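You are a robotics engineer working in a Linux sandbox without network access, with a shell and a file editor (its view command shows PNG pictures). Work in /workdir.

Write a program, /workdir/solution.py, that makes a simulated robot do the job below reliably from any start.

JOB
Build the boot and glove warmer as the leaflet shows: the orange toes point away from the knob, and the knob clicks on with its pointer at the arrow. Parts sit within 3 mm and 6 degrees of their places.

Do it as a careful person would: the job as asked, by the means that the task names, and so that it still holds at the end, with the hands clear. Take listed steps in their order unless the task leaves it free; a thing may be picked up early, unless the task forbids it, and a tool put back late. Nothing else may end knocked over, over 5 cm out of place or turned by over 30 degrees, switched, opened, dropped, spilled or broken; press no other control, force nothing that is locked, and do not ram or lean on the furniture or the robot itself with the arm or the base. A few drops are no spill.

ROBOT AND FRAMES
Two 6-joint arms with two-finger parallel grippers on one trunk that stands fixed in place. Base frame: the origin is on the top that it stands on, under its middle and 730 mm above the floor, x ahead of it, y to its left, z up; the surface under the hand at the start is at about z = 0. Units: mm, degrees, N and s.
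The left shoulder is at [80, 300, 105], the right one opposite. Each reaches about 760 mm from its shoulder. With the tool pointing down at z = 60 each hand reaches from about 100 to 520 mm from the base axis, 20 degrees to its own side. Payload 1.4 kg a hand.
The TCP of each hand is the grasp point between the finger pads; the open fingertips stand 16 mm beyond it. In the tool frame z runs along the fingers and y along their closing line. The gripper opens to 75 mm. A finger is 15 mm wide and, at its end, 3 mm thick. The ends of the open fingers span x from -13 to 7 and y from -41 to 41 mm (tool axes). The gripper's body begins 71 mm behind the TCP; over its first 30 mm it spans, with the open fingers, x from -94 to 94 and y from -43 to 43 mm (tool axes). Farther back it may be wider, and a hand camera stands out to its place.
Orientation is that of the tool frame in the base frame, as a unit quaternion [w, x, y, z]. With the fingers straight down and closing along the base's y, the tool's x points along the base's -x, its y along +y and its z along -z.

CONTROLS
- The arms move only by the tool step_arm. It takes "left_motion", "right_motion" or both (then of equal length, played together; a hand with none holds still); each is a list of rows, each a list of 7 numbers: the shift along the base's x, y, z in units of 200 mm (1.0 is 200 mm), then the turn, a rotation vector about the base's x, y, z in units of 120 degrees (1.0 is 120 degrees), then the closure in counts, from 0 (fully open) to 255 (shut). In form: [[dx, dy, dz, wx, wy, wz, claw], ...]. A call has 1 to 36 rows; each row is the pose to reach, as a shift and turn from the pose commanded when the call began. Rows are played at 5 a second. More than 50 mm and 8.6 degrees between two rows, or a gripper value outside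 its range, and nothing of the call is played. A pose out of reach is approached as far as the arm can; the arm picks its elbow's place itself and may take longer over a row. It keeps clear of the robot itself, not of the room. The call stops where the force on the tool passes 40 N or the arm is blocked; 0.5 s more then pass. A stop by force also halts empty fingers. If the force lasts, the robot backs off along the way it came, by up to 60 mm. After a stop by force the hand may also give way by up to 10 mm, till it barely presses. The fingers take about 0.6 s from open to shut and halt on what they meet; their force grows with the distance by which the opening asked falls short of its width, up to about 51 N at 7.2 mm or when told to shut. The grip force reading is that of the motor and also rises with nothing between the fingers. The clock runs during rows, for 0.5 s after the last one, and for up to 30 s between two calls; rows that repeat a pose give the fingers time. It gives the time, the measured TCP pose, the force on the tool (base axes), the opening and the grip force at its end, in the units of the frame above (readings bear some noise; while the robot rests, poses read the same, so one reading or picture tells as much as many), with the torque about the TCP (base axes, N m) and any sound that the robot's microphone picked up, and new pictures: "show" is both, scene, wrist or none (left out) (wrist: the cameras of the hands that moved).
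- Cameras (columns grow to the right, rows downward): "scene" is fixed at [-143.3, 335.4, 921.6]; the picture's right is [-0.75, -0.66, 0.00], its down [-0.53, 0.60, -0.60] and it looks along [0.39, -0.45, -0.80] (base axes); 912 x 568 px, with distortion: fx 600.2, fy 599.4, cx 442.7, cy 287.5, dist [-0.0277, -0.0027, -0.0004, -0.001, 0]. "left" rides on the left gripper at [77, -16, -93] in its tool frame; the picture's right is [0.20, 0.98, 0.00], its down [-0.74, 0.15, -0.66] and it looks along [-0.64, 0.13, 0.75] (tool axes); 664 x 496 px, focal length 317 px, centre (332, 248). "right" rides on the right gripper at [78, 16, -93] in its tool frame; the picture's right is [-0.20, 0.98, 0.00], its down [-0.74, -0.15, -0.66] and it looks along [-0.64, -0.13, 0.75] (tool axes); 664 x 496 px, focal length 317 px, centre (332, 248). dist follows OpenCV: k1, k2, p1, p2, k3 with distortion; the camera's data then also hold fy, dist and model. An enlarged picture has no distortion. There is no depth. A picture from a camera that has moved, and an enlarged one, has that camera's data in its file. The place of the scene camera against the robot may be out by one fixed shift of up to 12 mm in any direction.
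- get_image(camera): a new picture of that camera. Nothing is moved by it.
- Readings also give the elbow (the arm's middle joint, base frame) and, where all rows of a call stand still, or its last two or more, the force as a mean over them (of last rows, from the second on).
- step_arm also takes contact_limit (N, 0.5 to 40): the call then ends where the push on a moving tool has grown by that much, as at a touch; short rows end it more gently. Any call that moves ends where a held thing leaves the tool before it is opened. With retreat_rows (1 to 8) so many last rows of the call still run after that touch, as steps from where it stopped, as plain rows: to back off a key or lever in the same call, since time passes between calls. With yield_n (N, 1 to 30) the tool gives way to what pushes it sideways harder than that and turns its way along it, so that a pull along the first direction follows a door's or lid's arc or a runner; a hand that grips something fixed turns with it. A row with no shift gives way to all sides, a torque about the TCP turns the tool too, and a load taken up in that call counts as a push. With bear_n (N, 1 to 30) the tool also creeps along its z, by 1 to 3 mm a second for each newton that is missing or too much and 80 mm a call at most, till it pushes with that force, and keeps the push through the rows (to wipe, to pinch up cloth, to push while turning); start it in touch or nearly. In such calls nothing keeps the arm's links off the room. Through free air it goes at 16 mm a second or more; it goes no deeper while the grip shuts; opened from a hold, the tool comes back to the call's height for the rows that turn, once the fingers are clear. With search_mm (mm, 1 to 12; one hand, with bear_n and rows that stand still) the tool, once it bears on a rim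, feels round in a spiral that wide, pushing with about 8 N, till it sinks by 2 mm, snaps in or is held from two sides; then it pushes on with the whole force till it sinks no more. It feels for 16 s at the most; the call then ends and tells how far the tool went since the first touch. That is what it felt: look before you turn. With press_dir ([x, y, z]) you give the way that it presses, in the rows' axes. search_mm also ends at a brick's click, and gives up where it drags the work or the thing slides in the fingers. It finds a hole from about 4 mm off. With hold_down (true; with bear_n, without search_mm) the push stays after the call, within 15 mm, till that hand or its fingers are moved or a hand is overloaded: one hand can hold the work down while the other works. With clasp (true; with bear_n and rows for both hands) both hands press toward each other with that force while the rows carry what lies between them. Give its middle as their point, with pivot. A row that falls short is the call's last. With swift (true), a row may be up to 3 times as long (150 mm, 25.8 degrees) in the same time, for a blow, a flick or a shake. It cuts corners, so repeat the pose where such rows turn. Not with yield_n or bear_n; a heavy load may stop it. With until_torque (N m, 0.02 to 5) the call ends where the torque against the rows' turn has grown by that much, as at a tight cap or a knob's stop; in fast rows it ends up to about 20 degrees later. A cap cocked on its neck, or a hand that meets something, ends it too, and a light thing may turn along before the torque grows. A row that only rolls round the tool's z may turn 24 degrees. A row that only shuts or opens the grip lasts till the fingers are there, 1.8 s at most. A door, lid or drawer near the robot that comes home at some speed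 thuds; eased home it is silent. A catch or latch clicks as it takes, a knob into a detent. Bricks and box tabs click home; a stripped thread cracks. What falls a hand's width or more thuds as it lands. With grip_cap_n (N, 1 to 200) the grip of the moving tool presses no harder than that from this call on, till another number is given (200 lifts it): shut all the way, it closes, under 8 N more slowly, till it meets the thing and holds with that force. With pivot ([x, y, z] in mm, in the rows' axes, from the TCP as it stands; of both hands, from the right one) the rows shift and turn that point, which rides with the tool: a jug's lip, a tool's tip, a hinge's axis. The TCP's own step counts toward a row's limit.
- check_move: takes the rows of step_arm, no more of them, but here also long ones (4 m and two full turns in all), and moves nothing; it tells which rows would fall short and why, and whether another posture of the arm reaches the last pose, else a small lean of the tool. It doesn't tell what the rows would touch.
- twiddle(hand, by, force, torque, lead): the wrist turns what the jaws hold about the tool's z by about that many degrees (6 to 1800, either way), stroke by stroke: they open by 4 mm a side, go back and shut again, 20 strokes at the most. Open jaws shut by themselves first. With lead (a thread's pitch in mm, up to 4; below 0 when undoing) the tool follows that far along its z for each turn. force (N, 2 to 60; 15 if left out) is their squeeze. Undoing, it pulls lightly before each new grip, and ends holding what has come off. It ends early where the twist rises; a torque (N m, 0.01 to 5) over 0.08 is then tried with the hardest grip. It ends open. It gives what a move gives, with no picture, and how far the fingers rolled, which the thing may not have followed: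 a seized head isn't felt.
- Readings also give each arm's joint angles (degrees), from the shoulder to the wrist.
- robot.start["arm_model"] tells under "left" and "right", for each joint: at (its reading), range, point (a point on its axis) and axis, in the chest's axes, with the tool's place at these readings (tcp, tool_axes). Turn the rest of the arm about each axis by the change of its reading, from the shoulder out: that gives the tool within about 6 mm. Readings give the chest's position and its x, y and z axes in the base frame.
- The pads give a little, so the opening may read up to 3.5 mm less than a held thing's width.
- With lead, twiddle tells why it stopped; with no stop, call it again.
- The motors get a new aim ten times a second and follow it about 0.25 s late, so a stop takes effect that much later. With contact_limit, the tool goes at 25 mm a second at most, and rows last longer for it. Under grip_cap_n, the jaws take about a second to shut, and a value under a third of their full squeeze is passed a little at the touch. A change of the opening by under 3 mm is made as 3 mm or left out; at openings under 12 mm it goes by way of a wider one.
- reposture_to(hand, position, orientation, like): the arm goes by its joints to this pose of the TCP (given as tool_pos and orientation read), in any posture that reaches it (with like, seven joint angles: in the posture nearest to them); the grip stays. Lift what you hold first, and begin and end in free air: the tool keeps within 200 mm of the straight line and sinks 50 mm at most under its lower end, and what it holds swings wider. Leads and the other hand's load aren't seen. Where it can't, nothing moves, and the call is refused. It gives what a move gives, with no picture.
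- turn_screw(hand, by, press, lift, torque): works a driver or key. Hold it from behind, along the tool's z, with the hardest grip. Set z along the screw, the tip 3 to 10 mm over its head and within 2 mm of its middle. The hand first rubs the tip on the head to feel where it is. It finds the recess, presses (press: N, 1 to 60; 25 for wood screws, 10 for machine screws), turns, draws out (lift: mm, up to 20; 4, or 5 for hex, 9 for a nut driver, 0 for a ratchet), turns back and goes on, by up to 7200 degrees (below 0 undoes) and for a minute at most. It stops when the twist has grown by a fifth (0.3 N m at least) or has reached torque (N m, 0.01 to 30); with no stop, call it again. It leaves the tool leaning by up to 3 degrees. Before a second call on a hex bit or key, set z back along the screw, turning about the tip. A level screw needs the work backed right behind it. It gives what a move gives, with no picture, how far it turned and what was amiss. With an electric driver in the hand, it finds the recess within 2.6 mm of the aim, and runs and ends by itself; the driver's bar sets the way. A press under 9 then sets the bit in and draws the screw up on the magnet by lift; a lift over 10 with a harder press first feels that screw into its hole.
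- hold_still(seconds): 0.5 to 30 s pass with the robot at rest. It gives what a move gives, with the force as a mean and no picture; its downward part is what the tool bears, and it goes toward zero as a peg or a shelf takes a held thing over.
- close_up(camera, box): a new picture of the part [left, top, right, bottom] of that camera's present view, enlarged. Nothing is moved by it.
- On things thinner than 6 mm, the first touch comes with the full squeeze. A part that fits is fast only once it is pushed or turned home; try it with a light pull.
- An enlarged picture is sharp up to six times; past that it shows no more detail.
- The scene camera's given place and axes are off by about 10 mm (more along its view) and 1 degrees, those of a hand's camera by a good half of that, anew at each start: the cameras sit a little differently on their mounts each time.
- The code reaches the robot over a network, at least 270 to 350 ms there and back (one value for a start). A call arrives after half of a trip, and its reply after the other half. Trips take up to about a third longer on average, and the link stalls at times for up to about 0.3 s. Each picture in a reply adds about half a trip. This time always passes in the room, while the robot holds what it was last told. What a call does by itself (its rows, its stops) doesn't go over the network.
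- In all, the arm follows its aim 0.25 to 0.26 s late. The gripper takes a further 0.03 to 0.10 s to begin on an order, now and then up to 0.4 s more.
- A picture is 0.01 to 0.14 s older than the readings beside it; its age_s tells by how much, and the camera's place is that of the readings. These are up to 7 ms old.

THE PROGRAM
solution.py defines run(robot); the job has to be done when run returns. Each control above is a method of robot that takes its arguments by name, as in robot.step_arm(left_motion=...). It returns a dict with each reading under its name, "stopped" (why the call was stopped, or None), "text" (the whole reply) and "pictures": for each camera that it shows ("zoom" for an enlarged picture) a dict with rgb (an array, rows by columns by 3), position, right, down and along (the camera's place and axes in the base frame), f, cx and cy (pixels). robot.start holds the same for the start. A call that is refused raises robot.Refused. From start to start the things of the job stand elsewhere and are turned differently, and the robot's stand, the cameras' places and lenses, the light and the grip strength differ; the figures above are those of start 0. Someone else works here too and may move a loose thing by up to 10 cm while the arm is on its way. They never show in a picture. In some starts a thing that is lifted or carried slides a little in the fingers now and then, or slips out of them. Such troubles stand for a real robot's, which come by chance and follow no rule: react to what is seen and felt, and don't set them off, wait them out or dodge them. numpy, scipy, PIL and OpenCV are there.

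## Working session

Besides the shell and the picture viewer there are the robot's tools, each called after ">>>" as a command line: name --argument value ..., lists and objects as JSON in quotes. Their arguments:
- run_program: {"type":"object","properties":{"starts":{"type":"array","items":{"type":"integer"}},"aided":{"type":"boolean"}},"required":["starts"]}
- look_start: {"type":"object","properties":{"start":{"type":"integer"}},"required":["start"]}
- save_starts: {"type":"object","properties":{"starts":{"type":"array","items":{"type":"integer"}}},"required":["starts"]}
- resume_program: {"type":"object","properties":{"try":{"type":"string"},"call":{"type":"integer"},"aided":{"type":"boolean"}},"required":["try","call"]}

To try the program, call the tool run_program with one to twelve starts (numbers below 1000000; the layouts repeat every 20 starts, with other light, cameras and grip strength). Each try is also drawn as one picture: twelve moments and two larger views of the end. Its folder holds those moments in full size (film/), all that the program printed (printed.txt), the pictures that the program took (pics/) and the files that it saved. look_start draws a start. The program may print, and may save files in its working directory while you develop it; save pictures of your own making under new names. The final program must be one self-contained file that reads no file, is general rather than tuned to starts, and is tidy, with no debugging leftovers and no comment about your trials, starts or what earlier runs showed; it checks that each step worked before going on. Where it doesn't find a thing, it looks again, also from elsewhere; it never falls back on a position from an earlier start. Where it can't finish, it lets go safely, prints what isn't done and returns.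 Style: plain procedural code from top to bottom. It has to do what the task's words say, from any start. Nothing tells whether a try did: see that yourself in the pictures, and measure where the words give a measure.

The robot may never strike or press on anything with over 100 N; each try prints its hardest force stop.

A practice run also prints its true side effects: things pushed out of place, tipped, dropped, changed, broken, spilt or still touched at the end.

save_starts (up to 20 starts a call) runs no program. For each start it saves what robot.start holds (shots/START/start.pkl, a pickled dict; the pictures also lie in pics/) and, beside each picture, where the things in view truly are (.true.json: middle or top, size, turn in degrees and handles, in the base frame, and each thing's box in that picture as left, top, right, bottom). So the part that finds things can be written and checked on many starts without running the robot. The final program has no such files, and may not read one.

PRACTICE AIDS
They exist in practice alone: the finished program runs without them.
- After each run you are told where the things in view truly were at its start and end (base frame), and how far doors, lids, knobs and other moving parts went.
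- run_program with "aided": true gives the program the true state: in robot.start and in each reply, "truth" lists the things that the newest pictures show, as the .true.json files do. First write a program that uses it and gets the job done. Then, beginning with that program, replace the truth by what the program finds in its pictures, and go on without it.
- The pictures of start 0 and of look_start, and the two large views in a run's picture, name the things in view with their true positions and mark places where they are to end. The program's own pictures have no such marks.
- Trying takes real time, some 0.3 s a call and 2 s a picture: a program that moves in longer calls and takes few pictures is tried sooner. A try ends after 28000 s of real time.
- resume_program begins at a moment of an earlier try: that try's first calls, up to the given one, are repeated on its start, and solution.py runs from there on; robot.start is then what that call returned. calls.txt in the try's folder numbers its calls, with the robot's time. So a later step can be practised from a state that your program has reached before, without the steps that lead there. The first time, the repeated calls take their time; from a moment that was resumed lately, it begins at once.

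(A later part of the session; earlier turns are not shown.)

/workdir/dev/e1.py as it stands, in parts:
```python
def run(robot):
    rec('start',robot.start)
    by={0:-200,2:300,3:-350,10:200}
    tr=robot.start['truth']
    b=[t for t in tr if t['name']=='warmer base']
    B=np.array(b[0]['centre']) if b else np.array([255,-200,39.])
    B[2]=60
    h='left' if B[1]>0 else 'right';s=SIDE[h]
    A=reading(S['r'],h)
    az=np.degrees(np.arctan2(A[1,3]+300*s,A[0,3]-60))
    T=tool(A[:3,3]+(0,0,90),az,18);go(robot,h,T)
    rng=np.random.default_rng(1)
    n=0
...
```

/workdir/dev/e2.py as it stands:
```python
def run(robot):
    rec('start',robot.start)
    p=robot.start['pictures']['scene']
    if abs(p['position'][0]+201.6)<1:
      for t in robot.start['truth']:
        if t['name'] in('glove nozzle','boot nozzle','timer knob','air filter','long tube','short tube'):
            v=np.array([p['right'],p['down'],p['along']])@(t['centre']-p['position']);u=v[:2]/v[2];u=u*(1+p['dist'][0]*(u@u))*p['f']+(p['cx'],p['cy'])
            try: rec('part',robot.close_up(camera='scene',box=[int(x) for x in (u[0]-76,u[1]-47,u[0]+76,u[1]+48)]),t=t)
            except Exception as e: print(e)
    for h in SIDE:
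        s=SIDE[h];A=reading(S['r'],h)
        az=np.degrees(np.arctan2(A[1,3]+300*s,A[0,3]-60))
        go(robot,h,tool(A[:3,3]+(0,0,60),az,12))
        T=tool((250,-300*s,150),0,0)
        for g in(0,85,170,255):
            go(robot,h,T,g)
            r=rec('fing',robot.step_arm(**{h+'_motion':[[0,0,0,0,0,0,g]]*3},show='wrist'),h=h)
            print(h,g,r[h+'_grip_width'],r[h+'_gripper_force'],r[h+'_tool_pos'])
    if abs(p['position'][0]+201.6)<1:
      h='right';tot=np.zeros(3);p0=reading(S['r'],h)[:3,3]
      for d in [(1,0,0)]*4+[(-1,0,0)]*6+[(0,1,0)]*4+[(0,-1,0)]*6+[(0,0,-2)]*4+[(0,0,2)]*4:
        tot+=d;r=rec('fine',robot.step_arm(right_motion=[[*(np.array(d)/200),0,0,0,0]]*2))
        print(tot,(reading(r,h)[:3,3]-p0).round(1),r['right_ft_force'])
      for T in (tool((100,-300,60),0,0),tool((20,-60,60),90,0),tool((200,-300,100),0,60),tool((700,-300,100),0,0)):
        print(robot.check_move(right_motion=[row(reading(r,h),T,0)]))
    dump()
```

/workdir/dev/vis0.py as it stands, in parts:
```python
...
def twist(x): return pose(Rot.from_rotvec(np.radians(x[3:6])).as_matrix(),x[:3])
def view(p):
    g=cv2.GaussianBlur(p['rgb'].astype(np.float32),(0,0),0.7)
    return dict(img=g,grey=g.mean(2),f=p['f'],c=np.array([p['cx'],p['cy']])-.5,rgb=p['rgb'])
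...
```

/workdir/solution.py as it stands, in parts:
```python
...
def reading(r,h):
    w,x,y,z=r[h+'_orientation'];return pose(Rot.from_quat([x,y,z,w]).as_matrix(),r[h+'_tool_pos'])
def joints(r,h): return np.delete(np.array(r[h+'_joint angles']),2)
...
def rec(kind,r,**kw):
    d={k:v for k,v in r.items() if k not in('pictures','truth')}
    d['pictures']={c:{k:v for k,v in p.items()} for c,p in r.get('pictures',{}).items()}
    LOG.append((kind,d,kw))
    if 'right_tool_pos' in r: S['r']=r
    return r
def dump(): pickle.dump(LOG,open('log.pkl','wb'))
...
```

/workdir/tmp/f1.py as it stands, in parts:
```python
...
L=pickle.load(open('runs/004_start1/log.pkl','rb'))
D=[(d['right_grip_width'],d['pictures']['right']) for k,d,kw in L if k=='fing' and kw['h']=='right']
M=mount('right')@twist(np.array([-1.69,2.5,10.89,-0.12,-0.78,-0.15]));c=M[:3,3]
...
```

View /workdir/tmp/w.png

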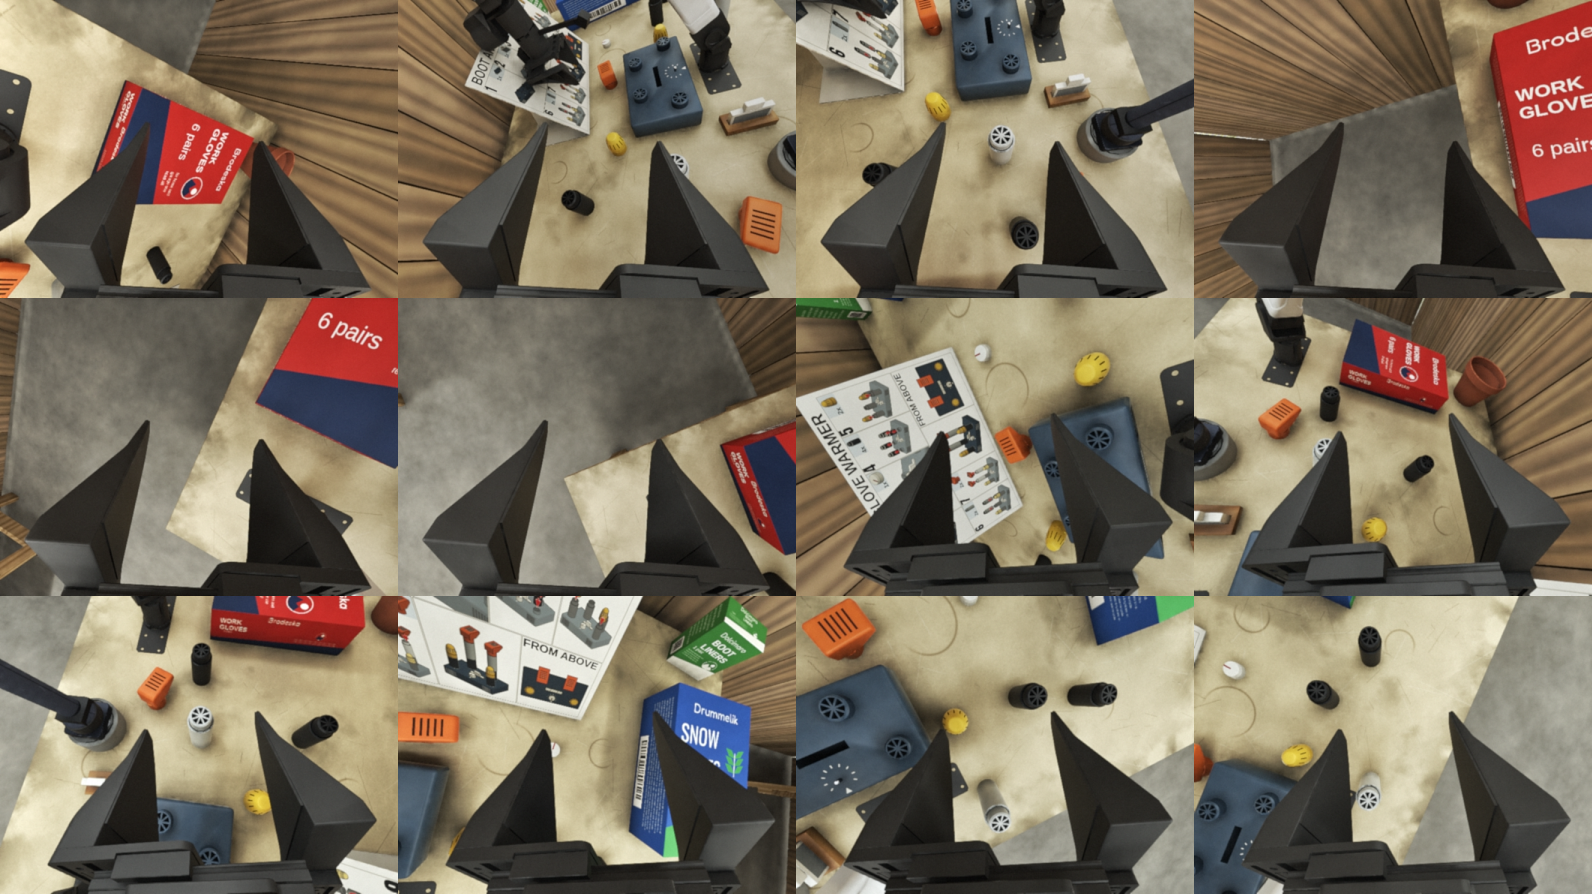

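```bash
cd /workdir; mkdir -p src
cat > build.sh <<'E'
#!/bin/bash
cd /workdir
if [ "$1" = dbg ]; then cat src/[a-f]_*.py src/z_debug.py > solution.py; else cat src/[a-f]_*.py > solution.py; fi
cat src/[a-f]_*.py > dev/lib.py
python3 -m py_compile solution.py
E
chmod +x build.sh
cat > src/a_geom.py <<'E'
"""Build the boot and glove warmer in the order of its leaflet.

The hand cameras survey the table and are calibrated on the fingers and on the warmer's base.
Each part is then measured where it stands, gripped, measured again in the hand, lined up over
its seat, pushed home and checked. Units are mm, degrees and N; poses are 4 x 4 matrices.
"""
from types import SimpleNamespace

import cv2
import numpy as np
from scipy.spatial.transform import Rotation


class Trouble(Exception):
    """A step did not work."""


# ---------------------------------------------------------------- poses

def rot_x(angle):
    c, s = np.cos(np.radians(angle)), np.sin(np.radians(angle))
    return np.array([[1, 0, 0], [0, c, -s], [0, s, c]])


def rot_y(angle):
    c, s = np.cos(np.radians(angle)), np.sin(np.radians(angle))
    return np.array([[c, 0, s], [0, 1, 0], [-s, 0, c]])


def rot_z(angle):
    c, s = np.cos(np.radians(angle)), np.sin(np.radians(angle))
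    return np.array([[c, -s, 0], [s, c, 0], [0, 0, 1]])


def pose(rotation=np.eye(3), position=(0, 0, 0)):
    T = np.eye(4)
    T[:3, :3], T[:3, 3] = rotation, position
    return T


def shift(x, y, z):
    return pose(position=(x, y, z))


def inverse(T):
    return pose(T[:3, :3].T, -T[:3, :3].T @ T[:3, 3])


def apply(T, points):
    return np.asarray(points) @ T[:3, :3].T + T[:3, 3]


def from_twist(twist):
    """Pose from six numbers: a shift and a rotation vector."""
    return pose(cv2.Rodrigues(np.radians(np.array(twist[3:6], float)))[0], twist[:3])


def to_twist(T):
    return np.r_[T[:3, 3], Rotation.from_matrix(T[:3, :3]).as_rotvec(degrees=True)]


def gap(A, B):
    """Distance and angle between two poses."""
    cosine = (np.sum(A[:3, :3] * B[:3, :3]) - 1) / 2
    return np.linalg.norm(A[:3, 3] - B[:3, 3]), np.degrees(np.arccos(np.clip(cosine, -1, 1)))


def heading(T):
    return np.degrees(np.arctan2(T[1, 0], T[0, 0]))


def lean(T):
    return np.degrees(np.arccos(np.clip(T[2, 2], -1, 1)))


def wrap(angle):
    return (angle + 180) % 360 - 180


# ---------------------------------------------------------------- the arms

SIDE = {'left': -1.0, 'right': 1.0}
OTHER = {'left': 'right', 'right': 'left'}
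JOINT_LOW = np.array([-148.0, -88, 2, -88, 2, -118])
JOINT_HIGH = np.array([173.0, 118, 175, 88, 178, 118])
TOOL_DOWN = np.diag([-1.0, 1, -1])
UPPER_ARM, FOREARM, WRIST = 264.0, (245.0, 60.0), 74.0
TOOL_OFFSET = np.array([44.0, 0, 166.3])
LINK_MASSES = [(1, (0, 0, 132), 1.4), (2, (122, 0, 40), 1.0), (3, (20, 0, -50), 0.45),
               (4, (0, 0, -30), 0.4), (5, (0, 0, -80), 0.6)]


def arm_origin(hand):
    return np.array([60.0, -300 * SIDE[hand], 104.9])


def link_poses(hand, q):
    """Frames of the six links and of the tool."""
    s = SIDE[hand]
    steps = [pose(rot_y(q[1]), (20, 0, 0)),
             pose(rot_y(q[2] - 90), (0, 0, UPPER_ARM)),
             pose(rot_y(q[3] - 90), (FOREARM[0], 0, FOREARM[1])),
             pose(rot_x(s * (90 - q[4])), (0, 0, -WRIST)),
             pose(rot_z(-s * q[5])),
             pose(TOOL_DOWN, TOOL_DOWN @ TOOL_OFFSET)]
    frames = [pose(rot_z(s * q[0]), arm_origin(hand))]
    for step in steps:
        frames.append(frames[-1] @ step)
    return frames


def tool_pose(hand, q):
    return link_poses(hand, q)[-1]


def solve_joints(hand, T):
    """Elbow-up joint angles for a tool pose, or None if it is too far away."""
    s = SIDE[hand]
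    wrist = T[:3, 3] - T[:3, :3] @ TOOL_OFFSET - arm_origin(hand)
    yaw = np.degrees(np.arctan2(wrist[1], wrist[0]))
    M = rot_z(-yaw) @ T[:3, :3] @ TOOL_DOWN
    pitch = np.arctan2(M[0, 2], M[2, 2])
    side = np.degrees(np.arcsin(-np.clip(M[1, 2], -1, 1)))
    roll = np.degrees(np.arctan2(M[1, 0], M[1, 1]))
    x = np.hypot(wrist[0], wrist[1]) - 20 + WRIST * np.sin(pitch)
    z = wrist[2] + WRIST * np.cos(pitch)
    a, b, d = UPPER_ARM, np.hypot(*FOREARM), np.hypot(x, z)
    if not 20 < d < a + b:
        return None
    shoulder = np.degrees(np.arctan2(x, z) - np.arccos((a * a + d * d - b * b) / (2 * a * d)))
    elbow = np.degrees(np.arccos((d * d - a * a - b * b) / (2 * a * b)) + np.arctan2(FOREARM[1], FOREARM[0]))
    return np.array([s * yaw, shoulder, elbow, np.degrees(pitch) - shoulder - elbow + 180,
                     90 - s * side, -s * roll])


def joint_room(q):
    """Degrees left to the nearest joint limit."""
    return -99.0 if q is None else min((q - JOINT_LOW).min(), (JOINT_HIGH - q).min())


def gravity_torques(hand, q):
    """Torques of the arm's own weight about its three pitch joints, in N m."""
    frames = link_poses(hand, q)
    outward = frames[0][:3, 0]
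    loads = [(link, apply(frames[link], centre) @ outward, mass) for link, centre, mass in LINK_MASSES]
    return np.array([sum(0.00981 * mass * (reach - frames[j][:3, 3] @ outward)
                         for link, reach, mass in loads if link >= j) for j in (1, 2, 3)])


def read_joints(reply, hand):
    """Joint angles, averaged with those that follow from the pose reading."""
    w, x, y, z = reply[hand + '_orientation']
    T = pose(Rotation.from_quat([x, y, z, w]).as_matrix(), reply[hand + '_tool_pos'])
    q = np.delete(np.array(reply[hand + '_joint angles'], float), 2)
    other = solve_joints(hand, T)
    return (q + other) / 2 if other is not None and abs(other - q).max() < 0.5 else q


def camera_mount(hand):
    s = SIDE[hand]
    axes = np.array([[-0.2035 * s, 0.979, 0], [-0.7385, -0.1535 * s, -0.6565], [-0.643, -0.1335 * s, 0.754]])
    return pose(Rotation.from_matrix(axes.T).as_matrix(), (77.0, 16.0 * s, -93.0))


# ---------------------------------------------------------------- calibration
# One vector holds, for each arm, six joint offsets, the error of the camera's mount and the sag
# of the three pitch joints, and after them the place and heading of the warmer's base.

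MOUNT = {hand: camera_mount(hand) for hand in SIDE}
ARM_STATE = {'left': slice(0, 15), 'right': slice(15, 30)}
BASE_STATE = slice(30, 33)
ARM_MEAN = [0.0] * 12 + [0.3, 0.05, 0.5]
ARM_SPREAD = [0.8, 0.8, 0.8, 1.5, 1.5, 3.0] + [5.0] * 3 + [1.3] * 3 + [0.15, 0.1, 0.4]
JOINT_PLAY = np.array([0.12, 0.08, 0.08, 0.15, 0.15, 0.15])


def joint_errors(state, hand, q):
    arm = state[ARM_STATE[hand]]
    return arm[:6] + np.r_[0, arm[12:15] * gravity_torques(hand, q), 0, 0]


def true_tool(state, hand, q):
    return tool_pose(hand, q + joint_errors(state, hand, q))


def true_mount(state, hand):
    return MOUNT[hand] @ from_twist(state[ARM_STATE[hand]][6:12])


def true_camera(state, hand, q):
    return true_tool(state, hand, q) @ true_mount(state, hand)


def joints_for(state, hand, T):
    """Joint readings at which the tool truly has the pose T, or None."""
    q = solve_joints(hand, T)
    return None if q is None else q - joint_errors(state, hand, q)


def base_pose(state):
    x, y, turn = state[BASE_STATE]
    return pose(rot_z(turn), (x, y, 0))


E
cat > src/b_models.py <<'E'
# ---------------------------------------------------------------- shapes of the parts
# A shape is a list of convex pieces and a table of marks: edges drawn on its faces. A row of that
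# table holds a point, the edge's direction, the face's normal and the edge's sign: 1 if the mark
# is darker than its surroundings, -1 if it is lighter.

def directions(around, levels):
    return np.array([[np.cos(up) * np.cos(a), np.cos(up) * np.sin(a), np.sin(up)]
                     for up in np.linspace(-np.pi / 2, np.pi / 2, levels + 2)[1:-1]
                     for a in np.arange(around) * 2 * np.pi / around] + [[0, 0, 1], [0, 0, -1]])


FACETS = directions(16, 7)


def piece(points):
    points = np.asarray(points, float)
    centre = (points.min(0) + points.max(0)) / 2
    return SimpleNamespace(points=points, reach=(points @ FACETS.T).max(0), centre=centre,
                           radius=np.linalg.norm(points - centre, axis=1).max())


def turned(profile, x=0.0, y=0.0):
    """Convex solid of revolution from (radius, height) pairs."""
    angles = np.arange(64) * np.pi / 32
    return piece(np.vstack([np.c_[x + r * np.cos(angles), y + r * np.sin(angles), np.full(64, z)]
                            for r, z in profile]))


def rounded(corners, radius):
    """Convex hull of equal balls."""
    return piece((np.array(corners, float)[:, None] + radius * FACETS).reshape(-1, 3))


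def block(low, high, radius=0.0):
    corners = [(x, y, z) for x in (low[0] + radius, high[0] - radius)
               for y in (low[1] + radius, high[1] - radius) for z in (low[2] + radius, high[2] - radius)]
    return rounded(corners, radius) if radius else piece(corners)


def mark(corners, sign, spacing=3.0):
    """Edges of a flat polygon whose corners run anticlockwise, seen from outside."""
    corners = np.array(corners, float)
    normal = np.cross(corners[1] - corners[0], corners[2] - corners[1])
    rows = []
    for a, b in zip(corners, np.roll(corners, -1, 0)):
        length = np.linalg.norm(b - a)
        count = max(1, int(length / spacing))
        for k in range(count):
            rows.append([*(a + (b - a) * (k + 1) / (count + 1)), *(b - a) / length,
                         *normal / np.linalg.norm(normal), sign])
    return np.array(rows)


def bar(x0, x1, half_width, z, sign, turn=0.0, origin=(0, 0, 0)):
    corners = [(x0, -half_width, z), (x1, -half_width, z), (x1, half_width, z), (x0, half_width, z)]
    return mark(apply(pose(rot_z(turn), origin), corners), sign)


def grille(x, y, z, spokes):
    """The eight openings in a spigot; without the spokes if their heading isn't known."""
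    rows = []
    for k in range(8):
        R = rot_z(45 * k)
        for angle in (15, 30):
            out = R @ rot_z(angle)
            rows.append([*(out[:, 0] * 13.3 + (x, y, z)), *out[:, 1], 0, 0, 1, 1])
        for r in (6.5, 11.0) if spokes else ():
            for s in (1, -1):
                rows.append([*(R @ (r, 1.15 * s, 0) + (x, y, z)), *(R[:, 0] * s), 0, 0, 1, 1])
    return np.array(rows)


def spigot(z, x=0.0, y=0.0):
    return turned([(17, z), (17, z + 16), (15.2, z + 18)], x, y)


def shape(pieces, marks=(), **facts):
    points = np.vstack([p.points for p in pieces])
    return SimpleNamespace(pieces=pieces, marks=np.vstack([np.zeros((0, 10)), *marks]),
                           low=points.min(0), high=points.max(0), **facts)


def tube_shape(length, colour):
    body = turned([(20.4, 0), (21, 0.6), (21, length - 0.6), (20.4, length)])
    return shape([body, spigot(length)], [grille(0, 0, length + 18, False)], colour=colour, round=True,
                 sections=[(15, 19), (length / 2, 19), (length - 10, 19)])


def boot_shape():
    outline = [(-17, 24), (18, 24), (48, 44), (48, 52), (-17, 52)]
    body = rounded([(x, y, z) for x, z in outline for y in (-17, 17)], 4)
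    vents = [bar(x - 1.5, x + 1.5, 13, 56, 1) for x in (2, 10, 18, 26, 34)]
    return shape([turned([(20.4, 0), (21, 0.6), (21, 20)]), body], vents, colour='orange', round=False,
                 sections=[(12, 17), (30, 19), (50, 19)])


def filter_shape():
    mesh = [mark([(6 * s, -30 * s, 5), (6 * s, 30 * s, 5), (6 * s, 30 * s, 41), (6 * s, -30 * s, 41)], 1)
            for s in (1, -1)]
    return shape([block((-6, -35, 0), (6, 35, 46), 1), block((-6, -15, 45), (6, 15, 62), 1.5)], mesh,
                 colour='white', round=False, sections=[(48, 5), (54, 5), (60, 5)])


FRONT_SEATS = [(-36.0, 97.0), (-36.0, -97.0)]
REAR_SEATS = [(41.6, 55.0), (41.6, -55.0)]
SLOT_X, SHAFT_X, DECK = -4.2, -44.8, 60.0


def base_shape():
    seats = FRONT_SEATS + REAR_SEATS
    marks = [grille(x, y, DECK + 18, True) for x, y in seats]
    marks += [bar(18, 22.1, 0.85, DECK, -1, 30 * k, (SHAFT_X, 0, 0)) for k in range(-4, 5)]
    marks.append(mark([(SHAFT_X - 15.5, 0, DECK), (SHAFT_X - 24, 4.2, DECK), (SHAFT_X - 24, -4.2, DECK)], -1, 2.5))
    marks.append(bar(SLOT_X - 6.35, SLOT_X + 6.35, 35.35, DECK, 1))
    pieces = [block((-75, -130, 0), (75, 130, DECK), 6)] + [spigot(DECK, x, y) for x, y in seats]
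    return shape(pieces, marks, colour='blue', round=False)


SHAPES = {
    'base': base_shape(),
    'filter': filter_shape(),
    'rest': shape([block((-22, -44, 0), (22, 44, 18), 1)], colour='brown', round=False),
    'knob': shape([turned([(15, 0), (15, 8), (14.2, 17), (13.5, 18)])], [bar(0.5, 13.5, 1.3, 18, 1)],
                  colour='white', round=False, sections=[(6, 12), (11, 12), (16, 12)]),
    'short tube': tube_shape(70, 'black'),
    'long tube': tube_shape(100, 'grey'),
    'glove nozzle': shape([turned([(20.4, 0), (21, 0.6), (21, 28), (18.5, 44), (14, 59), (12.5, 62.5), (10, 64)])],
                          colour='yellow', round=True, sections=[(12, 18), (30, 18), (50, 14)]),
    'boot nozzle': boot_shape(),
}

# A finger's outer front edge and inner back edge as (x, distance from the pad, z) in the tool frame.
FINGER_FRONT = [(5.2, 2.8, 15), (6, 4.6, 3), (6.3, 6.1, -6.7), (6, 11.4, -21), (6, 16.6, -34), (6.7, 19.3, -41)]
FINGER_BACK = [(2.3, 0.2, 15.8), (-2.6, 0.2, 15.3), (-7, 0.2, 10.4), (-21, 0.2, -3), (-43, 0.2, -27)]
FINGER_PIECES = [
    [(5.5, 0, 16), (5.5, 3, 16), (-2.6, 0, 16), (-2.6, 3, 16), (7, 0, -7), (7, 6.2, -7), (-24, 0, -7), (-24, 5, -7)],
    [(7, 0, -7), (7, 6.2, -7), (-24, 0, -7), (-24, 5, -7), (9, 0, -41), (9, 19.5, -41), (-56, 0, -41), (-56, 15, -41)],
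    [(9, 0, -41), (9, 19.5, -41), (-56, 0, -41), (-56, 15, -41), (14, 0, -66), (14, 21, -66), (-78, 0, -66), (-78, 21, -66)]]


def hand_shape(opening):
    pieces = [piece([(x, s * (opening / 2 + y), z) for x, y, z in corners])
              for corners in FINGER_PIECES for s in (1, -1)]
    return shape(pieces + [block((-94, -58, -100), (10, 58, -62))])


def finger_edges(opening):
    """Outline of the fingers as the hand's own camera sees it: points, directions and signs."""
    rows = []
    for s in (1, -1):
        line = np.array([(x, s * (opening / 2 + y), z) for x, y, z in FINGER_FRONT[::-1] + FINGER_BACK])[::s]
        for a, b in zip(line, line[1:]):
            length = np.linalg.norm(b - a)
            count = max(1, int(length / 1.5))
            rows += [[*(a + (b - a) * (k + 0.5) / count), *(b - a) / length, 1] for k in range(count)]
    return np.array(rows)


def rod(a, b, radius):
    return piece((np.array([a, b], float)[:, None] + radius * directions(8, 3)).reshape(-1, 3))


POLE = ((-5.0, 0.0, 90.0), (-130.0, 0.0, 560.0))
STAND = shape([turned([(48, 0), (48, 45), (35, 110)]), rod(*POLE, 28)]
              + [turned([(45, 0), (45, 70)], 60, y) for y in (300, -300)]
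              + [block((22, y - 102, 0), (98, y + 102, 8)) for y in (300, -300)])


def arm_shape(hand, q, with_hand):
    f = link_poses(hand, q)
    pieces = [rod(f[0][:3, 3] - (0, 0, 30), f[1][:3, 3], 48), rod(f[1][:3, 3], f[2][:3, 3], 42)]
    if with_hand:
        pieces += [rod(f[2][:3, 3], f[3][:3, 3], 55), rod(f[3][:3, 3], apply(f[6], (-44, 0, -90)), 75),
                   rod(*apply(f[6], [(-20, 0, -20), (-44, 0, -80)]), 65),
                   rod(*apply(f[6], [(77, 0, -93), (0, 0, -105)]), 35)]
    return shape(pieces)


E
cat > src/c_vision.py <<'E'
# ---------------------------------------------------------------- fitting shapes to pictures
# A body is a pair of a shape and its pose. Edges are rows of a point, a direction and a sign
# (0 for an outline, which may be lighter or darker than what lies behind it).

def make_view(picture, hand, q, opening):
    image = cv2.GaussianBlur(picture['rgb'].astype(np.float32), (0, 0), 0.7)
    return SimpleNamespace(image=image, f=picture['f'], centre=np.array([picture['cx'], picture['cy']]) - 0.5,
                           size=np.array(image.shape[1::-1]), hand=hand, q=q, opening=opening, slopes={})


def project(view, points):
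    return points[..., :2] / np.maximum(points[..., 2:], 5) * view.f + view.centre


def in_picture(view, pixels, border=4):
    return np.all((pixels > border) & (pixels < view.size - 1 - border), axis=-1)


def sample(image, pixels):
    pixels = np.clip(pixels, -9, 9999).astype(np.float32)
    return cv2.remap(image, pixels[..., 0], pixels[..., 1], cv2.INTER_LINEAR, borderMode=cv2.BORDER_REPLICATE)


def blocked(part, eye, points, margin):
    """Which points the convex piece, grown by the margin, hides from the eye."""
    rays = points - eye
    nearest = np.clip(rays @ (part.centre - eye) / np.sum(rays * rays, axis=1), 0, 1)
    near = np.linalg.norm(eye + nearest[:, None] * rays - part.centre, axis=1) < part.radius + margin + 1
    hidden = np.zeros(len(points), bool)
    if near.any():
        rate = rays[near] @ FACETS.T
        rate[rate == 0] = 1e-9
        meet = (part.reach + margin - FACETS @ eye) / rate
        enter, leave = np.where(rate < 0, meet, 0).max(1), np.where(rate > 0, meet, 9).min(1)
        hidden[near] = (enter < leave) & (enter < 1)
    return hidden


def hidden_by(bodies, eye, points, margin, spare=None):
    hidden = np.zeros(len(points), bool)
    for number, (form, T) in enumerate(bodies):
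        back = inverse(T)
        local_eye, local = apply(back, eye), apply(back, points)
        for index, part in enumerate(form.pieces):
            if (number, index) != spare:
                hidden |= blocked(part, local_eye, local, margin)
    return hidden


def outline(part, eye, step):
    """Edges along the outline of a convex piece, about `step` radians apart as the eye sees them."""
    ahead = -FACETS[np.argmax(FACETS @ eye - part.reach)]
    across = np.cross(ahead, (0.36, 0.48, 0.8))
    across /= np.linalg.norm(across)
    rays = part.points - eye
    flat = np.c_[rays @ across, rays @ np.cross(ahead, across)] / np.maximum(rays @ ahead, 1e-3)[:, None]
    corners = part.points[cv2.convexHull((flat * 100).astype(np.float32), clockwise=True, returnPoints=False)[:, 0]]
    sides = np.roll(corners, -1, 0) - corners
    middles = corners + sides / 2 - eye
    spans = np.linalg.norm(np.cross(sides, middles), axis=1) / np.sum(middles * middles, axis=1)
    ends = np.cumsum(spans)
    places = np.arange(step / 2, ends[-1], step)
    k = np.searchsorted(ends, places)
    points = corners[k] + sides[k] * (1 - (ends[k] - places) / spans[k])[:, None]
    return np.c_[points, sides[k] / np.linalg.norm(sides[k], axis=1)[:, None], np.zeros(len(k))]


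def visible_edges(view, T, bodies, screens):
    """Edges of the bodies that the view shows. T takes their common frame to the camera's, where the screens lie."""
    eye = inverse(T)[:3, 3]
    groups = []
    for number, (form, place) in enumerate(bodies):
        local_eye = apply(inverse(place), eye)
        step = np.clip(2.5 / np.linalg.norm(local_eye), 2.5 / view.f, 8 / view.f)
        sight = local_eye - form.marks[:, :3]
        facing = np.sum(sight * form.marks[:, 6:9], axis=1) > 0.3 * np.linalg.norm(sight, axis=1)
        lists = [(None, form.marks[facing][:, [0, 1, 2, 3, 4, 5, 9]])]
        lists += [((number, index), outline(part, local_eye, step)) for index, part in enumerate(form.pieces)]
        for own, edges in lists:
            edges = np.c_[apply(place, edges[:, :3]), edges[:, 3:6] @ place[:3, :3].T, edges[:, 6]]
            seen = apply(T, edges[:, :3])
            edges = edges[(seen[:, 2] > 20) & in_picture(view, project(view, seen))]
            if len(edges) and own:
                beyond = eye + (edges[:, :3] - eye) * 2
                siblings = hidden_by([(form, place)], eye, beyond, 0.3, (0, own[1]))
                edges = edges[~siblings & ~hidden_by(bodies, eye, edges[:, :3], 0.3, own)]
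            elif len(edges):
                others = bodies[:number] + bodies[number + 1:]
                edges = edges[~hidden_by(others, eye, edges[:, :3], 1.0) & ~hidden_by([(form, place)], eye, edges[:, :3], -1.0)]
            groups.append(edges)
    edges = np.vstack(groups)
    return edges[~hidden_by(screens, np.zeros(3), apply(T, edges[:, :3]), 2.0)] if len(edges) else edges


def edges_in_view(view, T, edges):
    """Points in the camera's frame, their pixels and the outward normals there."""
    points = apply(T, edges[:, :3])
    pixels = project(view, points)
    along = project(view, points + 0.1 * edges[:, 3:6] @ T[:3, :3].T) - pixels
    return points, pixels, np.c_[-along[:, 1], along[:, 0]] / (np.linalg.norm(along, axis=1)[:, None] + 1e-9)


def edge_jacobian(view, T, edges, points, normals):
    """Pixels that each edge moves outward for a unit of each twist component."""
    pull = np.c_[normals, -np.sum(normals * points[:, :2], axis=1) / points[:, 2]] * view.f / points[:, 2:]
    pull = pull @ T[:3, :3]
    return np.c_[pull, np.radians(np.cross(edges[:, :3], pull))]


def find_edges(view, pixels, normals, signs, reach):
    """Offset along each normal of the likeliest step in the picture, and whether there is one."""
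    offsets = np.arange(-reach - 1, reach + 1.01, 0.5)
    line = pixels[:, None] + offsets[:, None] * normals[:, None]
    aside = normals[:, None, ::-1] * (0.8, -0.8)
    profile = (sample(view.image, line + aside) + sample(view.image, line - aside)) / 2
    change = profile[:, 2:] - profile[:, :-2]
    strength = np.where(signs[:, None] == 0, np.sqrt(np.mean(change ** 2, axis=2)), change.mean(2) * signs[:, None])
    offsets = offsets[2:-2]
    before, here, after = strength[:, :-2], strength[:, 1:-1], strength[:, 2:]
    peaks = (here >= before) & (here > after) & (here > 1.2 + 0.012 * profile[:, 2:-2].mean(2))
    best = np.argmax(np.where(peaks, here * np.exp(-(offsets / reach) ** 2), -1), axis=1)
    pick = np.arange(len(best)), best
    bend = np.minimum(before[pick] - 2 * here[pick] + after[pick], -1e-6)
    return offsets[best] + np.clip(0.25 * (before[pick] - after[pick]) / bend, -0.3, 0.3), peaks[pick]


def slope_field(view, blur):
    """Saturated gradients of brightness and of hue."""
    if blur not in view.slopes:
        logs = np.log(view.image + 12)
        layers = []
        for layer in (logs.mean(2), logs[..., 0] - logs[..., 2]):
            layer = cv2.GaussianBlur(layer, (0, 0), blur)
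            slope = np.dstack([cv2.Sobel(layer, -1, 1, 0), cv2.Sobel(layer, -1, 0, 1)]) * blur
            layers.append(slope / (np.linalg.norm(slope, axis=2, keepdims=True) + 0.45))
        view.slopes[blur] = np.dstack(layers)
    return view.slopes[blur]


def rough_fit(view, T, edges, spread):
    """Twist, within the covariance `spread`, that lays the edges best on steps in the picture."""
    edges = edges[::1 + len(edges) // 180]
    points, pixels, normals = edges_in_view(view, T, edges)
    J = edge_jacobian(view, T, edges, points, normals)
    root = np.linalg.cholesky(spread + 1e-9 * np.eye(6))
    random = np.random.default_rng(0)
    mean, scatter = np.zeros(6), 1.3 * np.eye(6)
    for _ in range(7):
        wobble = np.sqrt(np.mean(np.sum((J @ root @ scatter) ** 2, axis=1)))
        if wobble < 0.8:
            break
        draws = mean + random.normal(size=(700, 6)) @ scatter.T
        twists = draws @ root.T
        turns = Rotation.from_rotvec(twists[:, 3:], degrees=True).as_matrix()
        moved = apply(T, edges[:, :3] @ turns.transpose(0, 2, 1) + twists[:, None, :3])
        slope = sample(slope_field(view, 4 if wobble > 12 else 2 if wobble > 4 else 1), project(view, moved))
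        light, hue = np.sum(slope[..., :2] * normals, axis=2), np.sum(slope[..., 2:] * normals, axis=2)
        score = np.where(edges[:, 6] == 0, np.maximum(abs(light), abs(hue)), light * edges[:, 6]).mean(1)
        best = draws[np.argsort(0.004 * np.sum(draws ** 2, axis=1) - score)[:20]]
        mean = (best[:3].mean(0) + best.mean(0)) / 2
        scatter = np.linalg.cholesky(0.9 * (best - mean).T @ (best - mean) / len(best) + 0.08 * scatter @ scatter.T)
    return root @ mean


def fit_pose(view, guess, spread, edges_at):
    """Refine a pose in the camera's frame, given the covariance of its twist and a function that lists its edges.

    The result has the pose, the share of the edges that were found and the picture's information about the twist.
    """
    result = SimpleNamespace(pose=guess, share=0.0, count=0)
    edges = edges_at(guess)
    if len(edges) < 12:
        return result
    stiffness = np.linalg.inv(spread + 1e-9 * np.eye(6))
    T = guess @ from_twist(rough_fit(view, guess, edges, spread))
    for number, reach in enumerate((5, 4, 3, 3, 2, 2, 2)):
        if number in (0, 3):
            edges = edges_at(T)
            if len(edges) < 12:
                return result
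        points, pixels, normals = edges_in_view(view, T, edges)
        offsets, found = find_edges(view, pixels, normals, edges[:, 6], reach)
        J = edge_jacobian(view, T, edges, points, normals)
        noise = (0.8 ** 2 + (0.3 * view.f / points[:, 2]) ** 2) * max(1, len(edges) / 150)
        tolerance = np.hypot(0.35 * reach, 0.2 * view.f / points[:, 2])
        astray, step = to_twist(inverse(guess) @ T), np.zeros(6)
        for _ in range(5):
            weights = found / noise / (1 + ((offsets - J @ step) / tolerance / 1.5) ** 2) ** 2
            information, pull = J.T @ (J * weights[:, None]), J.T @ (weights * offsets)
            step = np.linalg.solve(information + stiffness, pull - stiffness @ astray)
        T = T @ from_twist(step)
    good = found & (abs(offsets - J @ step) < 1.2 * tolerance)
    return SimpleNamespace(pose=T, share=good.mean(), count=good.sum(), edges=edges, good=good,
                           information=information, pull=pull - information @ step,
                           spread=np.linalg.inv(information + stiffness))


def sensitivity(model, state, used):
    """Change of the model's pose, as a twist, with each of the used entries of the state."""
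    back = inverse(model(state))
    A = np.zeros((6, len(state)))
    for k in used:
        nudged = state.copy()
        nudged[k] += 0.01
        A[:, k] = to_twist(back @ model(nudged)) / 0.01
    return A


def calibrate(job, view, model, edges_at, least_share, least_count):
    """Fit what the model places in the camera's frame and correct the calibration by it.

    The model takes the calibration followed by the play in the joints. Returns whether the fit held.
    """
    size = len(job.state)
    start = np.r_[job.state, np.zeros(6)]
    spread = np.diag(np.r_[np.zeros(size), JOINT_PLAY ** 2])
    spread[:size, :size] = job.spread
    used = np.r_[ARM_STATE[view.hand], BASE_STATE, size:size + 6]
    A = sensitivity(model, start, used)
    fit = fit_pose(view, model(start), A @ spread @ A.T + np.diag([0.04] * 3 + [0.002] * 3), edges_at)
    if fit.share < least_share or fit.count < least_count:
        return False
    state, stiffness = start, np.linalg.inv(spread)
    for number in range(3):
        if number == 1:
            A = sensitivity(model, state, used)
        miss = to_twist(inverse(fit.pose) @ model(state))
        total = stiffness + A.T @ fit.information @ A
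        state = state + np.linalg.solve(total, A.T @ (fit.pull - fit.information @ miss) - stiffness @ (state - start))
    if (state - start) @ stiffness @ (state - start) > 45:
        return False
    job.state, job.spread = state[:size], np.linalg.inv(total)[:size, :size]
    view.q = view.q + state[size:]
    return True


def calibrate_on_fingers(job, view):
    edges = finger_edges(view.opening)
    return calibrate(job, view, lambda state: inverse(true_mount(state, view.hand)), lambda T: edges, 0.8, 80)


def view_camera(job, view):
    return true_camera(job.state, view.hand, view.q)


def robot_bodies(job, view):
    """The robot's own bodies that may stand in the view."""
    tool = true_tool(job.state, view.hand, view.q)
    return [(hand_shape(view.opening), tool), (arm_shape(view.hand, view.q, False), np.eye(4)),
            (arm_shape(OTHER[view.hand], view.other_q, True), np.eye(4)), (STAND, np.eye(4))]


def warmer_bodies(job):
    """The base and what is on it, in the base's frame."""
    return [(SHAPES['base'], np.eye(4))] + [(SHAPES[kind], seat) for kind, seat in job.built]


def loose_bodies(job, but=None):
    return [(SHAPES[part.kind], part.pose) for part in job.loose if part is not but]


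def held_bodies(job, view):
    if job.held is None or job.held.hand != view.hand:
        return []
    return [(SHAPES[job.held.kind], true_tool(job.state, view.hand, view.q) @ job.held.pose)]


def placed(T, bodies):
    return [(form, T @ place) for form, place in bodies]


def calibrate_on_warmer(job, view, least_share=0.6, least_count=60):
    def model(state):
        return inverse(true_camera(state, view.hand, view.q + state[-6:])) @ base_pose(state)

    screens = placed(inverse(view_camera(job, view)), robot_bodies(job, view) + loose_bodies(job) + held_bodies(job, view))
    bodies = warmer_bodies(job)
    return calibrate(job, view, model, lambda T: visible_edges(view, T, bodies, screens), least_share, least_count)


E
for f in d_detect e_motion f_task z_debug; do touch src/$f.py; done; ./build.sh
cat > dev/off.py <<'E'
import sys,pickle;sys.path.insert(0,'/workdir/dev')
import lib;from lib import *
np.set_printoptions(precision=1,suppress=True,linewidth=170)
def newjob():
    return SimpleNamespace(state=np.array(ARM_MEAN*2+[0,0,0.]),spread=np.diag(np.array(ARM_SPREAD*2+[15,15,4.])**2),built=[],loose=[],held=None,table=None)
def survey_log(run):
    L=pickle.load(open(f'/workdir/runs/{run}/log.pkl','rb'));V=[]
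    for k,d,kw in L:
        if k=='go' and d['pictures']:
            h=kw['h'];v=make_view(d['pictures'][h],h,read_joints(d,h),d[h+'_grip_width']);v.other_q=read_joints(d,OTHER[h]);v.rgb=d['pictures'][h]['rgb'];V.append(v)
    return V,L[-1][2]['truth']
def draw(v,fits,k=2,gamma=.7):
    im=cv2.resize((255*(np.clip(v.image,0,255)/255)**gamma).astype('u1')[...,::-1],None,fx=k,fy=k,interpolation=cv2.INTER_CUBIC)
    for f in fits:
        if not hasattr(f,'edges'): continue
        P,uv,n=edges_in_view(v,f.pose,f.edges)
        for u,m,g in zip((uv+.5)*k-.5,n,f.good):
            cv2.circle(im,tuple((u*16).astype(int)),16,(0,255,0) if g else (0,0,255),-1,cv2.LINE_AA,4)
    return im
FITS=[]
_fp=lib.fit_pose
def fp(*a):
    r=_fp(*a);r.view=a[0];FITS.append(r);return r
lib.fit_pose=fp
RUNS=['006_start%d'%i for i in (23,24,27,31,35,38,19,0)]
KIND={'air filter':'filter','timer knob':'knob','filter rest':'rest','warmer base':'base'}
def true_part(t):
    k=KIND.get(t['name'],t['name'])
    if k not in SHAPES: return None
    turn={'base':90,'filter':90,'rest':90,'boot nozzle':90,'knob':-90}.get(k,0)
    T=pose(rot_z(t['yaw']+turn),(*t['centre'][:2],t['foot_top_z'][0]))
    if k=='boot nozzle': T=T@shift(-15.5,0,0)
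    return SimpleNamespace(kind=k,pose=T)
E
cat > tmp/t1.py <<'E'
import sys;sys.path.insert(0,'dev')
from off import *
import time
out={}
for run in RUNS:
    V,tr=survey_log(run);job=newjob();P=[p for p in map(true_part,tr) if p];t0=time.time()
    b=[p for p in P if p.kind=='base'][0];job.state[30:]=*b.pose[:2,3],0;job.loose=[p for p in P if p is not b]
    s=''
    for v in V:
        ok=calibrate_on_fingers(job,v);s+=' %.2f%s'%(FITS[-1].share,'' if ok else '!')
    s+='\n   '
    job.spread[30:,30:]=np.eye(3)*.1
    for v in V:
        ok=calibrate_on_warmer(job,v);s+=' %.2f/%d%s'%(FITS[-1].share,FITS[-1].count,'' if ok else '!')
    print(run,s,round(time.time()-t0),'\n   ',job.state[:12],job.state[15:27])
    out[run]=(job.state,[v.q for v in V])
    if run.endswith('38'): cv2.imwrite('tmp/a.png',draw(V[2],[FITS[-22],FITS[-10]]))
pickle.dump(out,open('tmp/cal6.pkl','wb'))
E
python3 tmp/t1.py
```

```text
006_start23  0.69! 0.59! 0.68! 0.64! 0.66! 0.64! 0.58! 0.49! 0.61! 0.65! 0.60! 0.62!
    0.00/0! 0.74/314 0.75/218 0.00/0! 0.00/0! 0.00/0! 0.93/322 0.00/0! 0.00/0! 0.95/89 0.75/330 0.60/108 2 
    [ 0.1 -0.3 -0.6 -0.1 -0.4  1.9 -2.   1.1 -4.1 -0.1  0.1  0. ] [-0.2 -1.7  0.3 -2.1  2.   3.2  6.5  3.7 -1.1  0.3  0.4  0.1]
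006_start24  0.66! 0.66! 0.57! 0.67! 0.64! 0.66! 0.62! 0.61! 0.61! 0.63! 0.57! 0.63!
    0.88/15! 1.00/186 0.99/460 0.00/0! 0.00/0! 0.00/0! 0.00/0! 0.98/322 0.93/504 0.00/0! 0.00/0! 0.00/0! 2 
    [ 0.  -1.3  0.5 -0.8  1.9 -1.2  3.9 -8.   3.1 -0.5 -0.7 -0.9] [  0.3  -1.8   0.4  -2.    1.3  -3.4  -2.  -10.4   1.9  -0.3   1.2   0.3]
006_start27  0.61! 0.59! 0.63! 0.66! 0.62! 0.66! 0.66! 0.62! 0.67! 0.66! 0.69! 0.70!
    0.91/105 1.00/18! 0.97/168 0.00/0! 0.53/92! 0.19/13! 0.00/0! 0.91/408 0.92/432 0.00/0! 0.00/0! 0.00/0! 2 
    [-0.4 -0.   0.4  0.3  0.6 -1.5 -1.3 -5.1 -0.  -0.2 -0.2  0.5] [ 0.  -1.1 -0.4 -0.8 -0.6 -1.  -4.2 -0.8 -4.6 -0.3  0.2  0.7]
006_start31  0.62! 0.58! 0.51! 0.64! 0.62! 0.65! 0.39! 0.43! 0.49! 0.60! 0.39! 0.63!
    0.00/0! 0.80/340 0.81/189 0.00/0! 0.00/0! 0.00/0! 0.93/331 0.00/0! 0.00/0! 0.72/33! 0.80/344 0.91/100 2 
    [ 0.8  0.   0.3  0.5  0.6  2.7 -1.8  3.8  2.2  0.6 -0.6 -0.9] [-1.3  0.2 -0.1 -1.4 -0.1  6.4  8.   4.3 12.9  0.  -0.3  0. ]
006_start35  0.64! 0.54! 0.66! 0.64! 0.64! 0.65! 0.62! 0.62! 0.66! 0.64! 0.66! 0.68!
    0.89/132 1.00/28! 1.00/125 0.89/48! 0.91/203 0.95/174 0.00/0! 0.96/432 0.93/433 0.00/0! 0.00/0! 0.00/0! 2 
    [-1.8 -0.9  0.9 -0.4 -2.5 -0.2  4.9  1.4 -5.5 -1.   0.9 -0.1] [ 0.2  0.  -0.2 -0.3  1.1 -3.4 -0.3  0.5  5.2 -0.1  0.3 -0.5]
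006_start38  0.64! 0.59! 0.63! 0.63! 0.66! 0.65! 0.61! 0.64! 0.67! 0.66! 0.66! 0.66!
    0.00/0! 0.82/338 0.84/305 0.00/0! 0.00/0! 0.00/0! 0.80/152 0.00/0! 0.97/60 0.68/41! 0.90/273 0.83/157 2 
    [ 0.8 -0.3 -0.4 -0.1  2.5 -0.9  0.4 -7.3  2.1 -0.7 -0.8 -0.4] [-0.4 -0.4  0.4  0.1  1.2 -1.9 -2.4 -0.7 -0.2 -0.8 -0.8 -0.6]
006_start19  0.69! 0.62! 0.49! 0.68! 0.69! 0.71! 0.61! 0.66! 0.51! 0.63! 0.66! 0.57!
    0.00/0! 0.95/244 0.86/285 0.00/0! 0.00/0! 0.00/0! 0.00/0! 0.99/306 0.96/445 0.00/0! 0.00/0! 0.00/0! 2 
    [ -1.   -0.7  -0.6  -0.7  -3.    3.2  -7.2   9.1 -13.5   0.1   0.    0.7] [ 0.4  0.8 -0.4  1.6  1.4  1.5  5.2  3.6  2.8  0.3 -0.  -0.6]
006_start0  0.72! 0.58! 0.65! 0.68! 0.70! 0.69! 0.67! 0.57! 0.67! 0.64! 0.59! 0.65!
    0.00/0! 0.95/432 0.92/380 0.00/0! 0.00/0! 0.00/0! 0.91/121 0.00/0! 1.00/129 0.00/0! 0.42/56! 0.74/29! 2 
    [ 0.3 -0.5 -0.2  1.1  1.2  1.7  0.2  1.4 -3.7 -1.1  0.1 -0.3] [ 1.2 -1.7 -0.5 -1.2  0.1 -5.4  1.5 -2.9  1.5 -0.2  1.2 -0.4]
```

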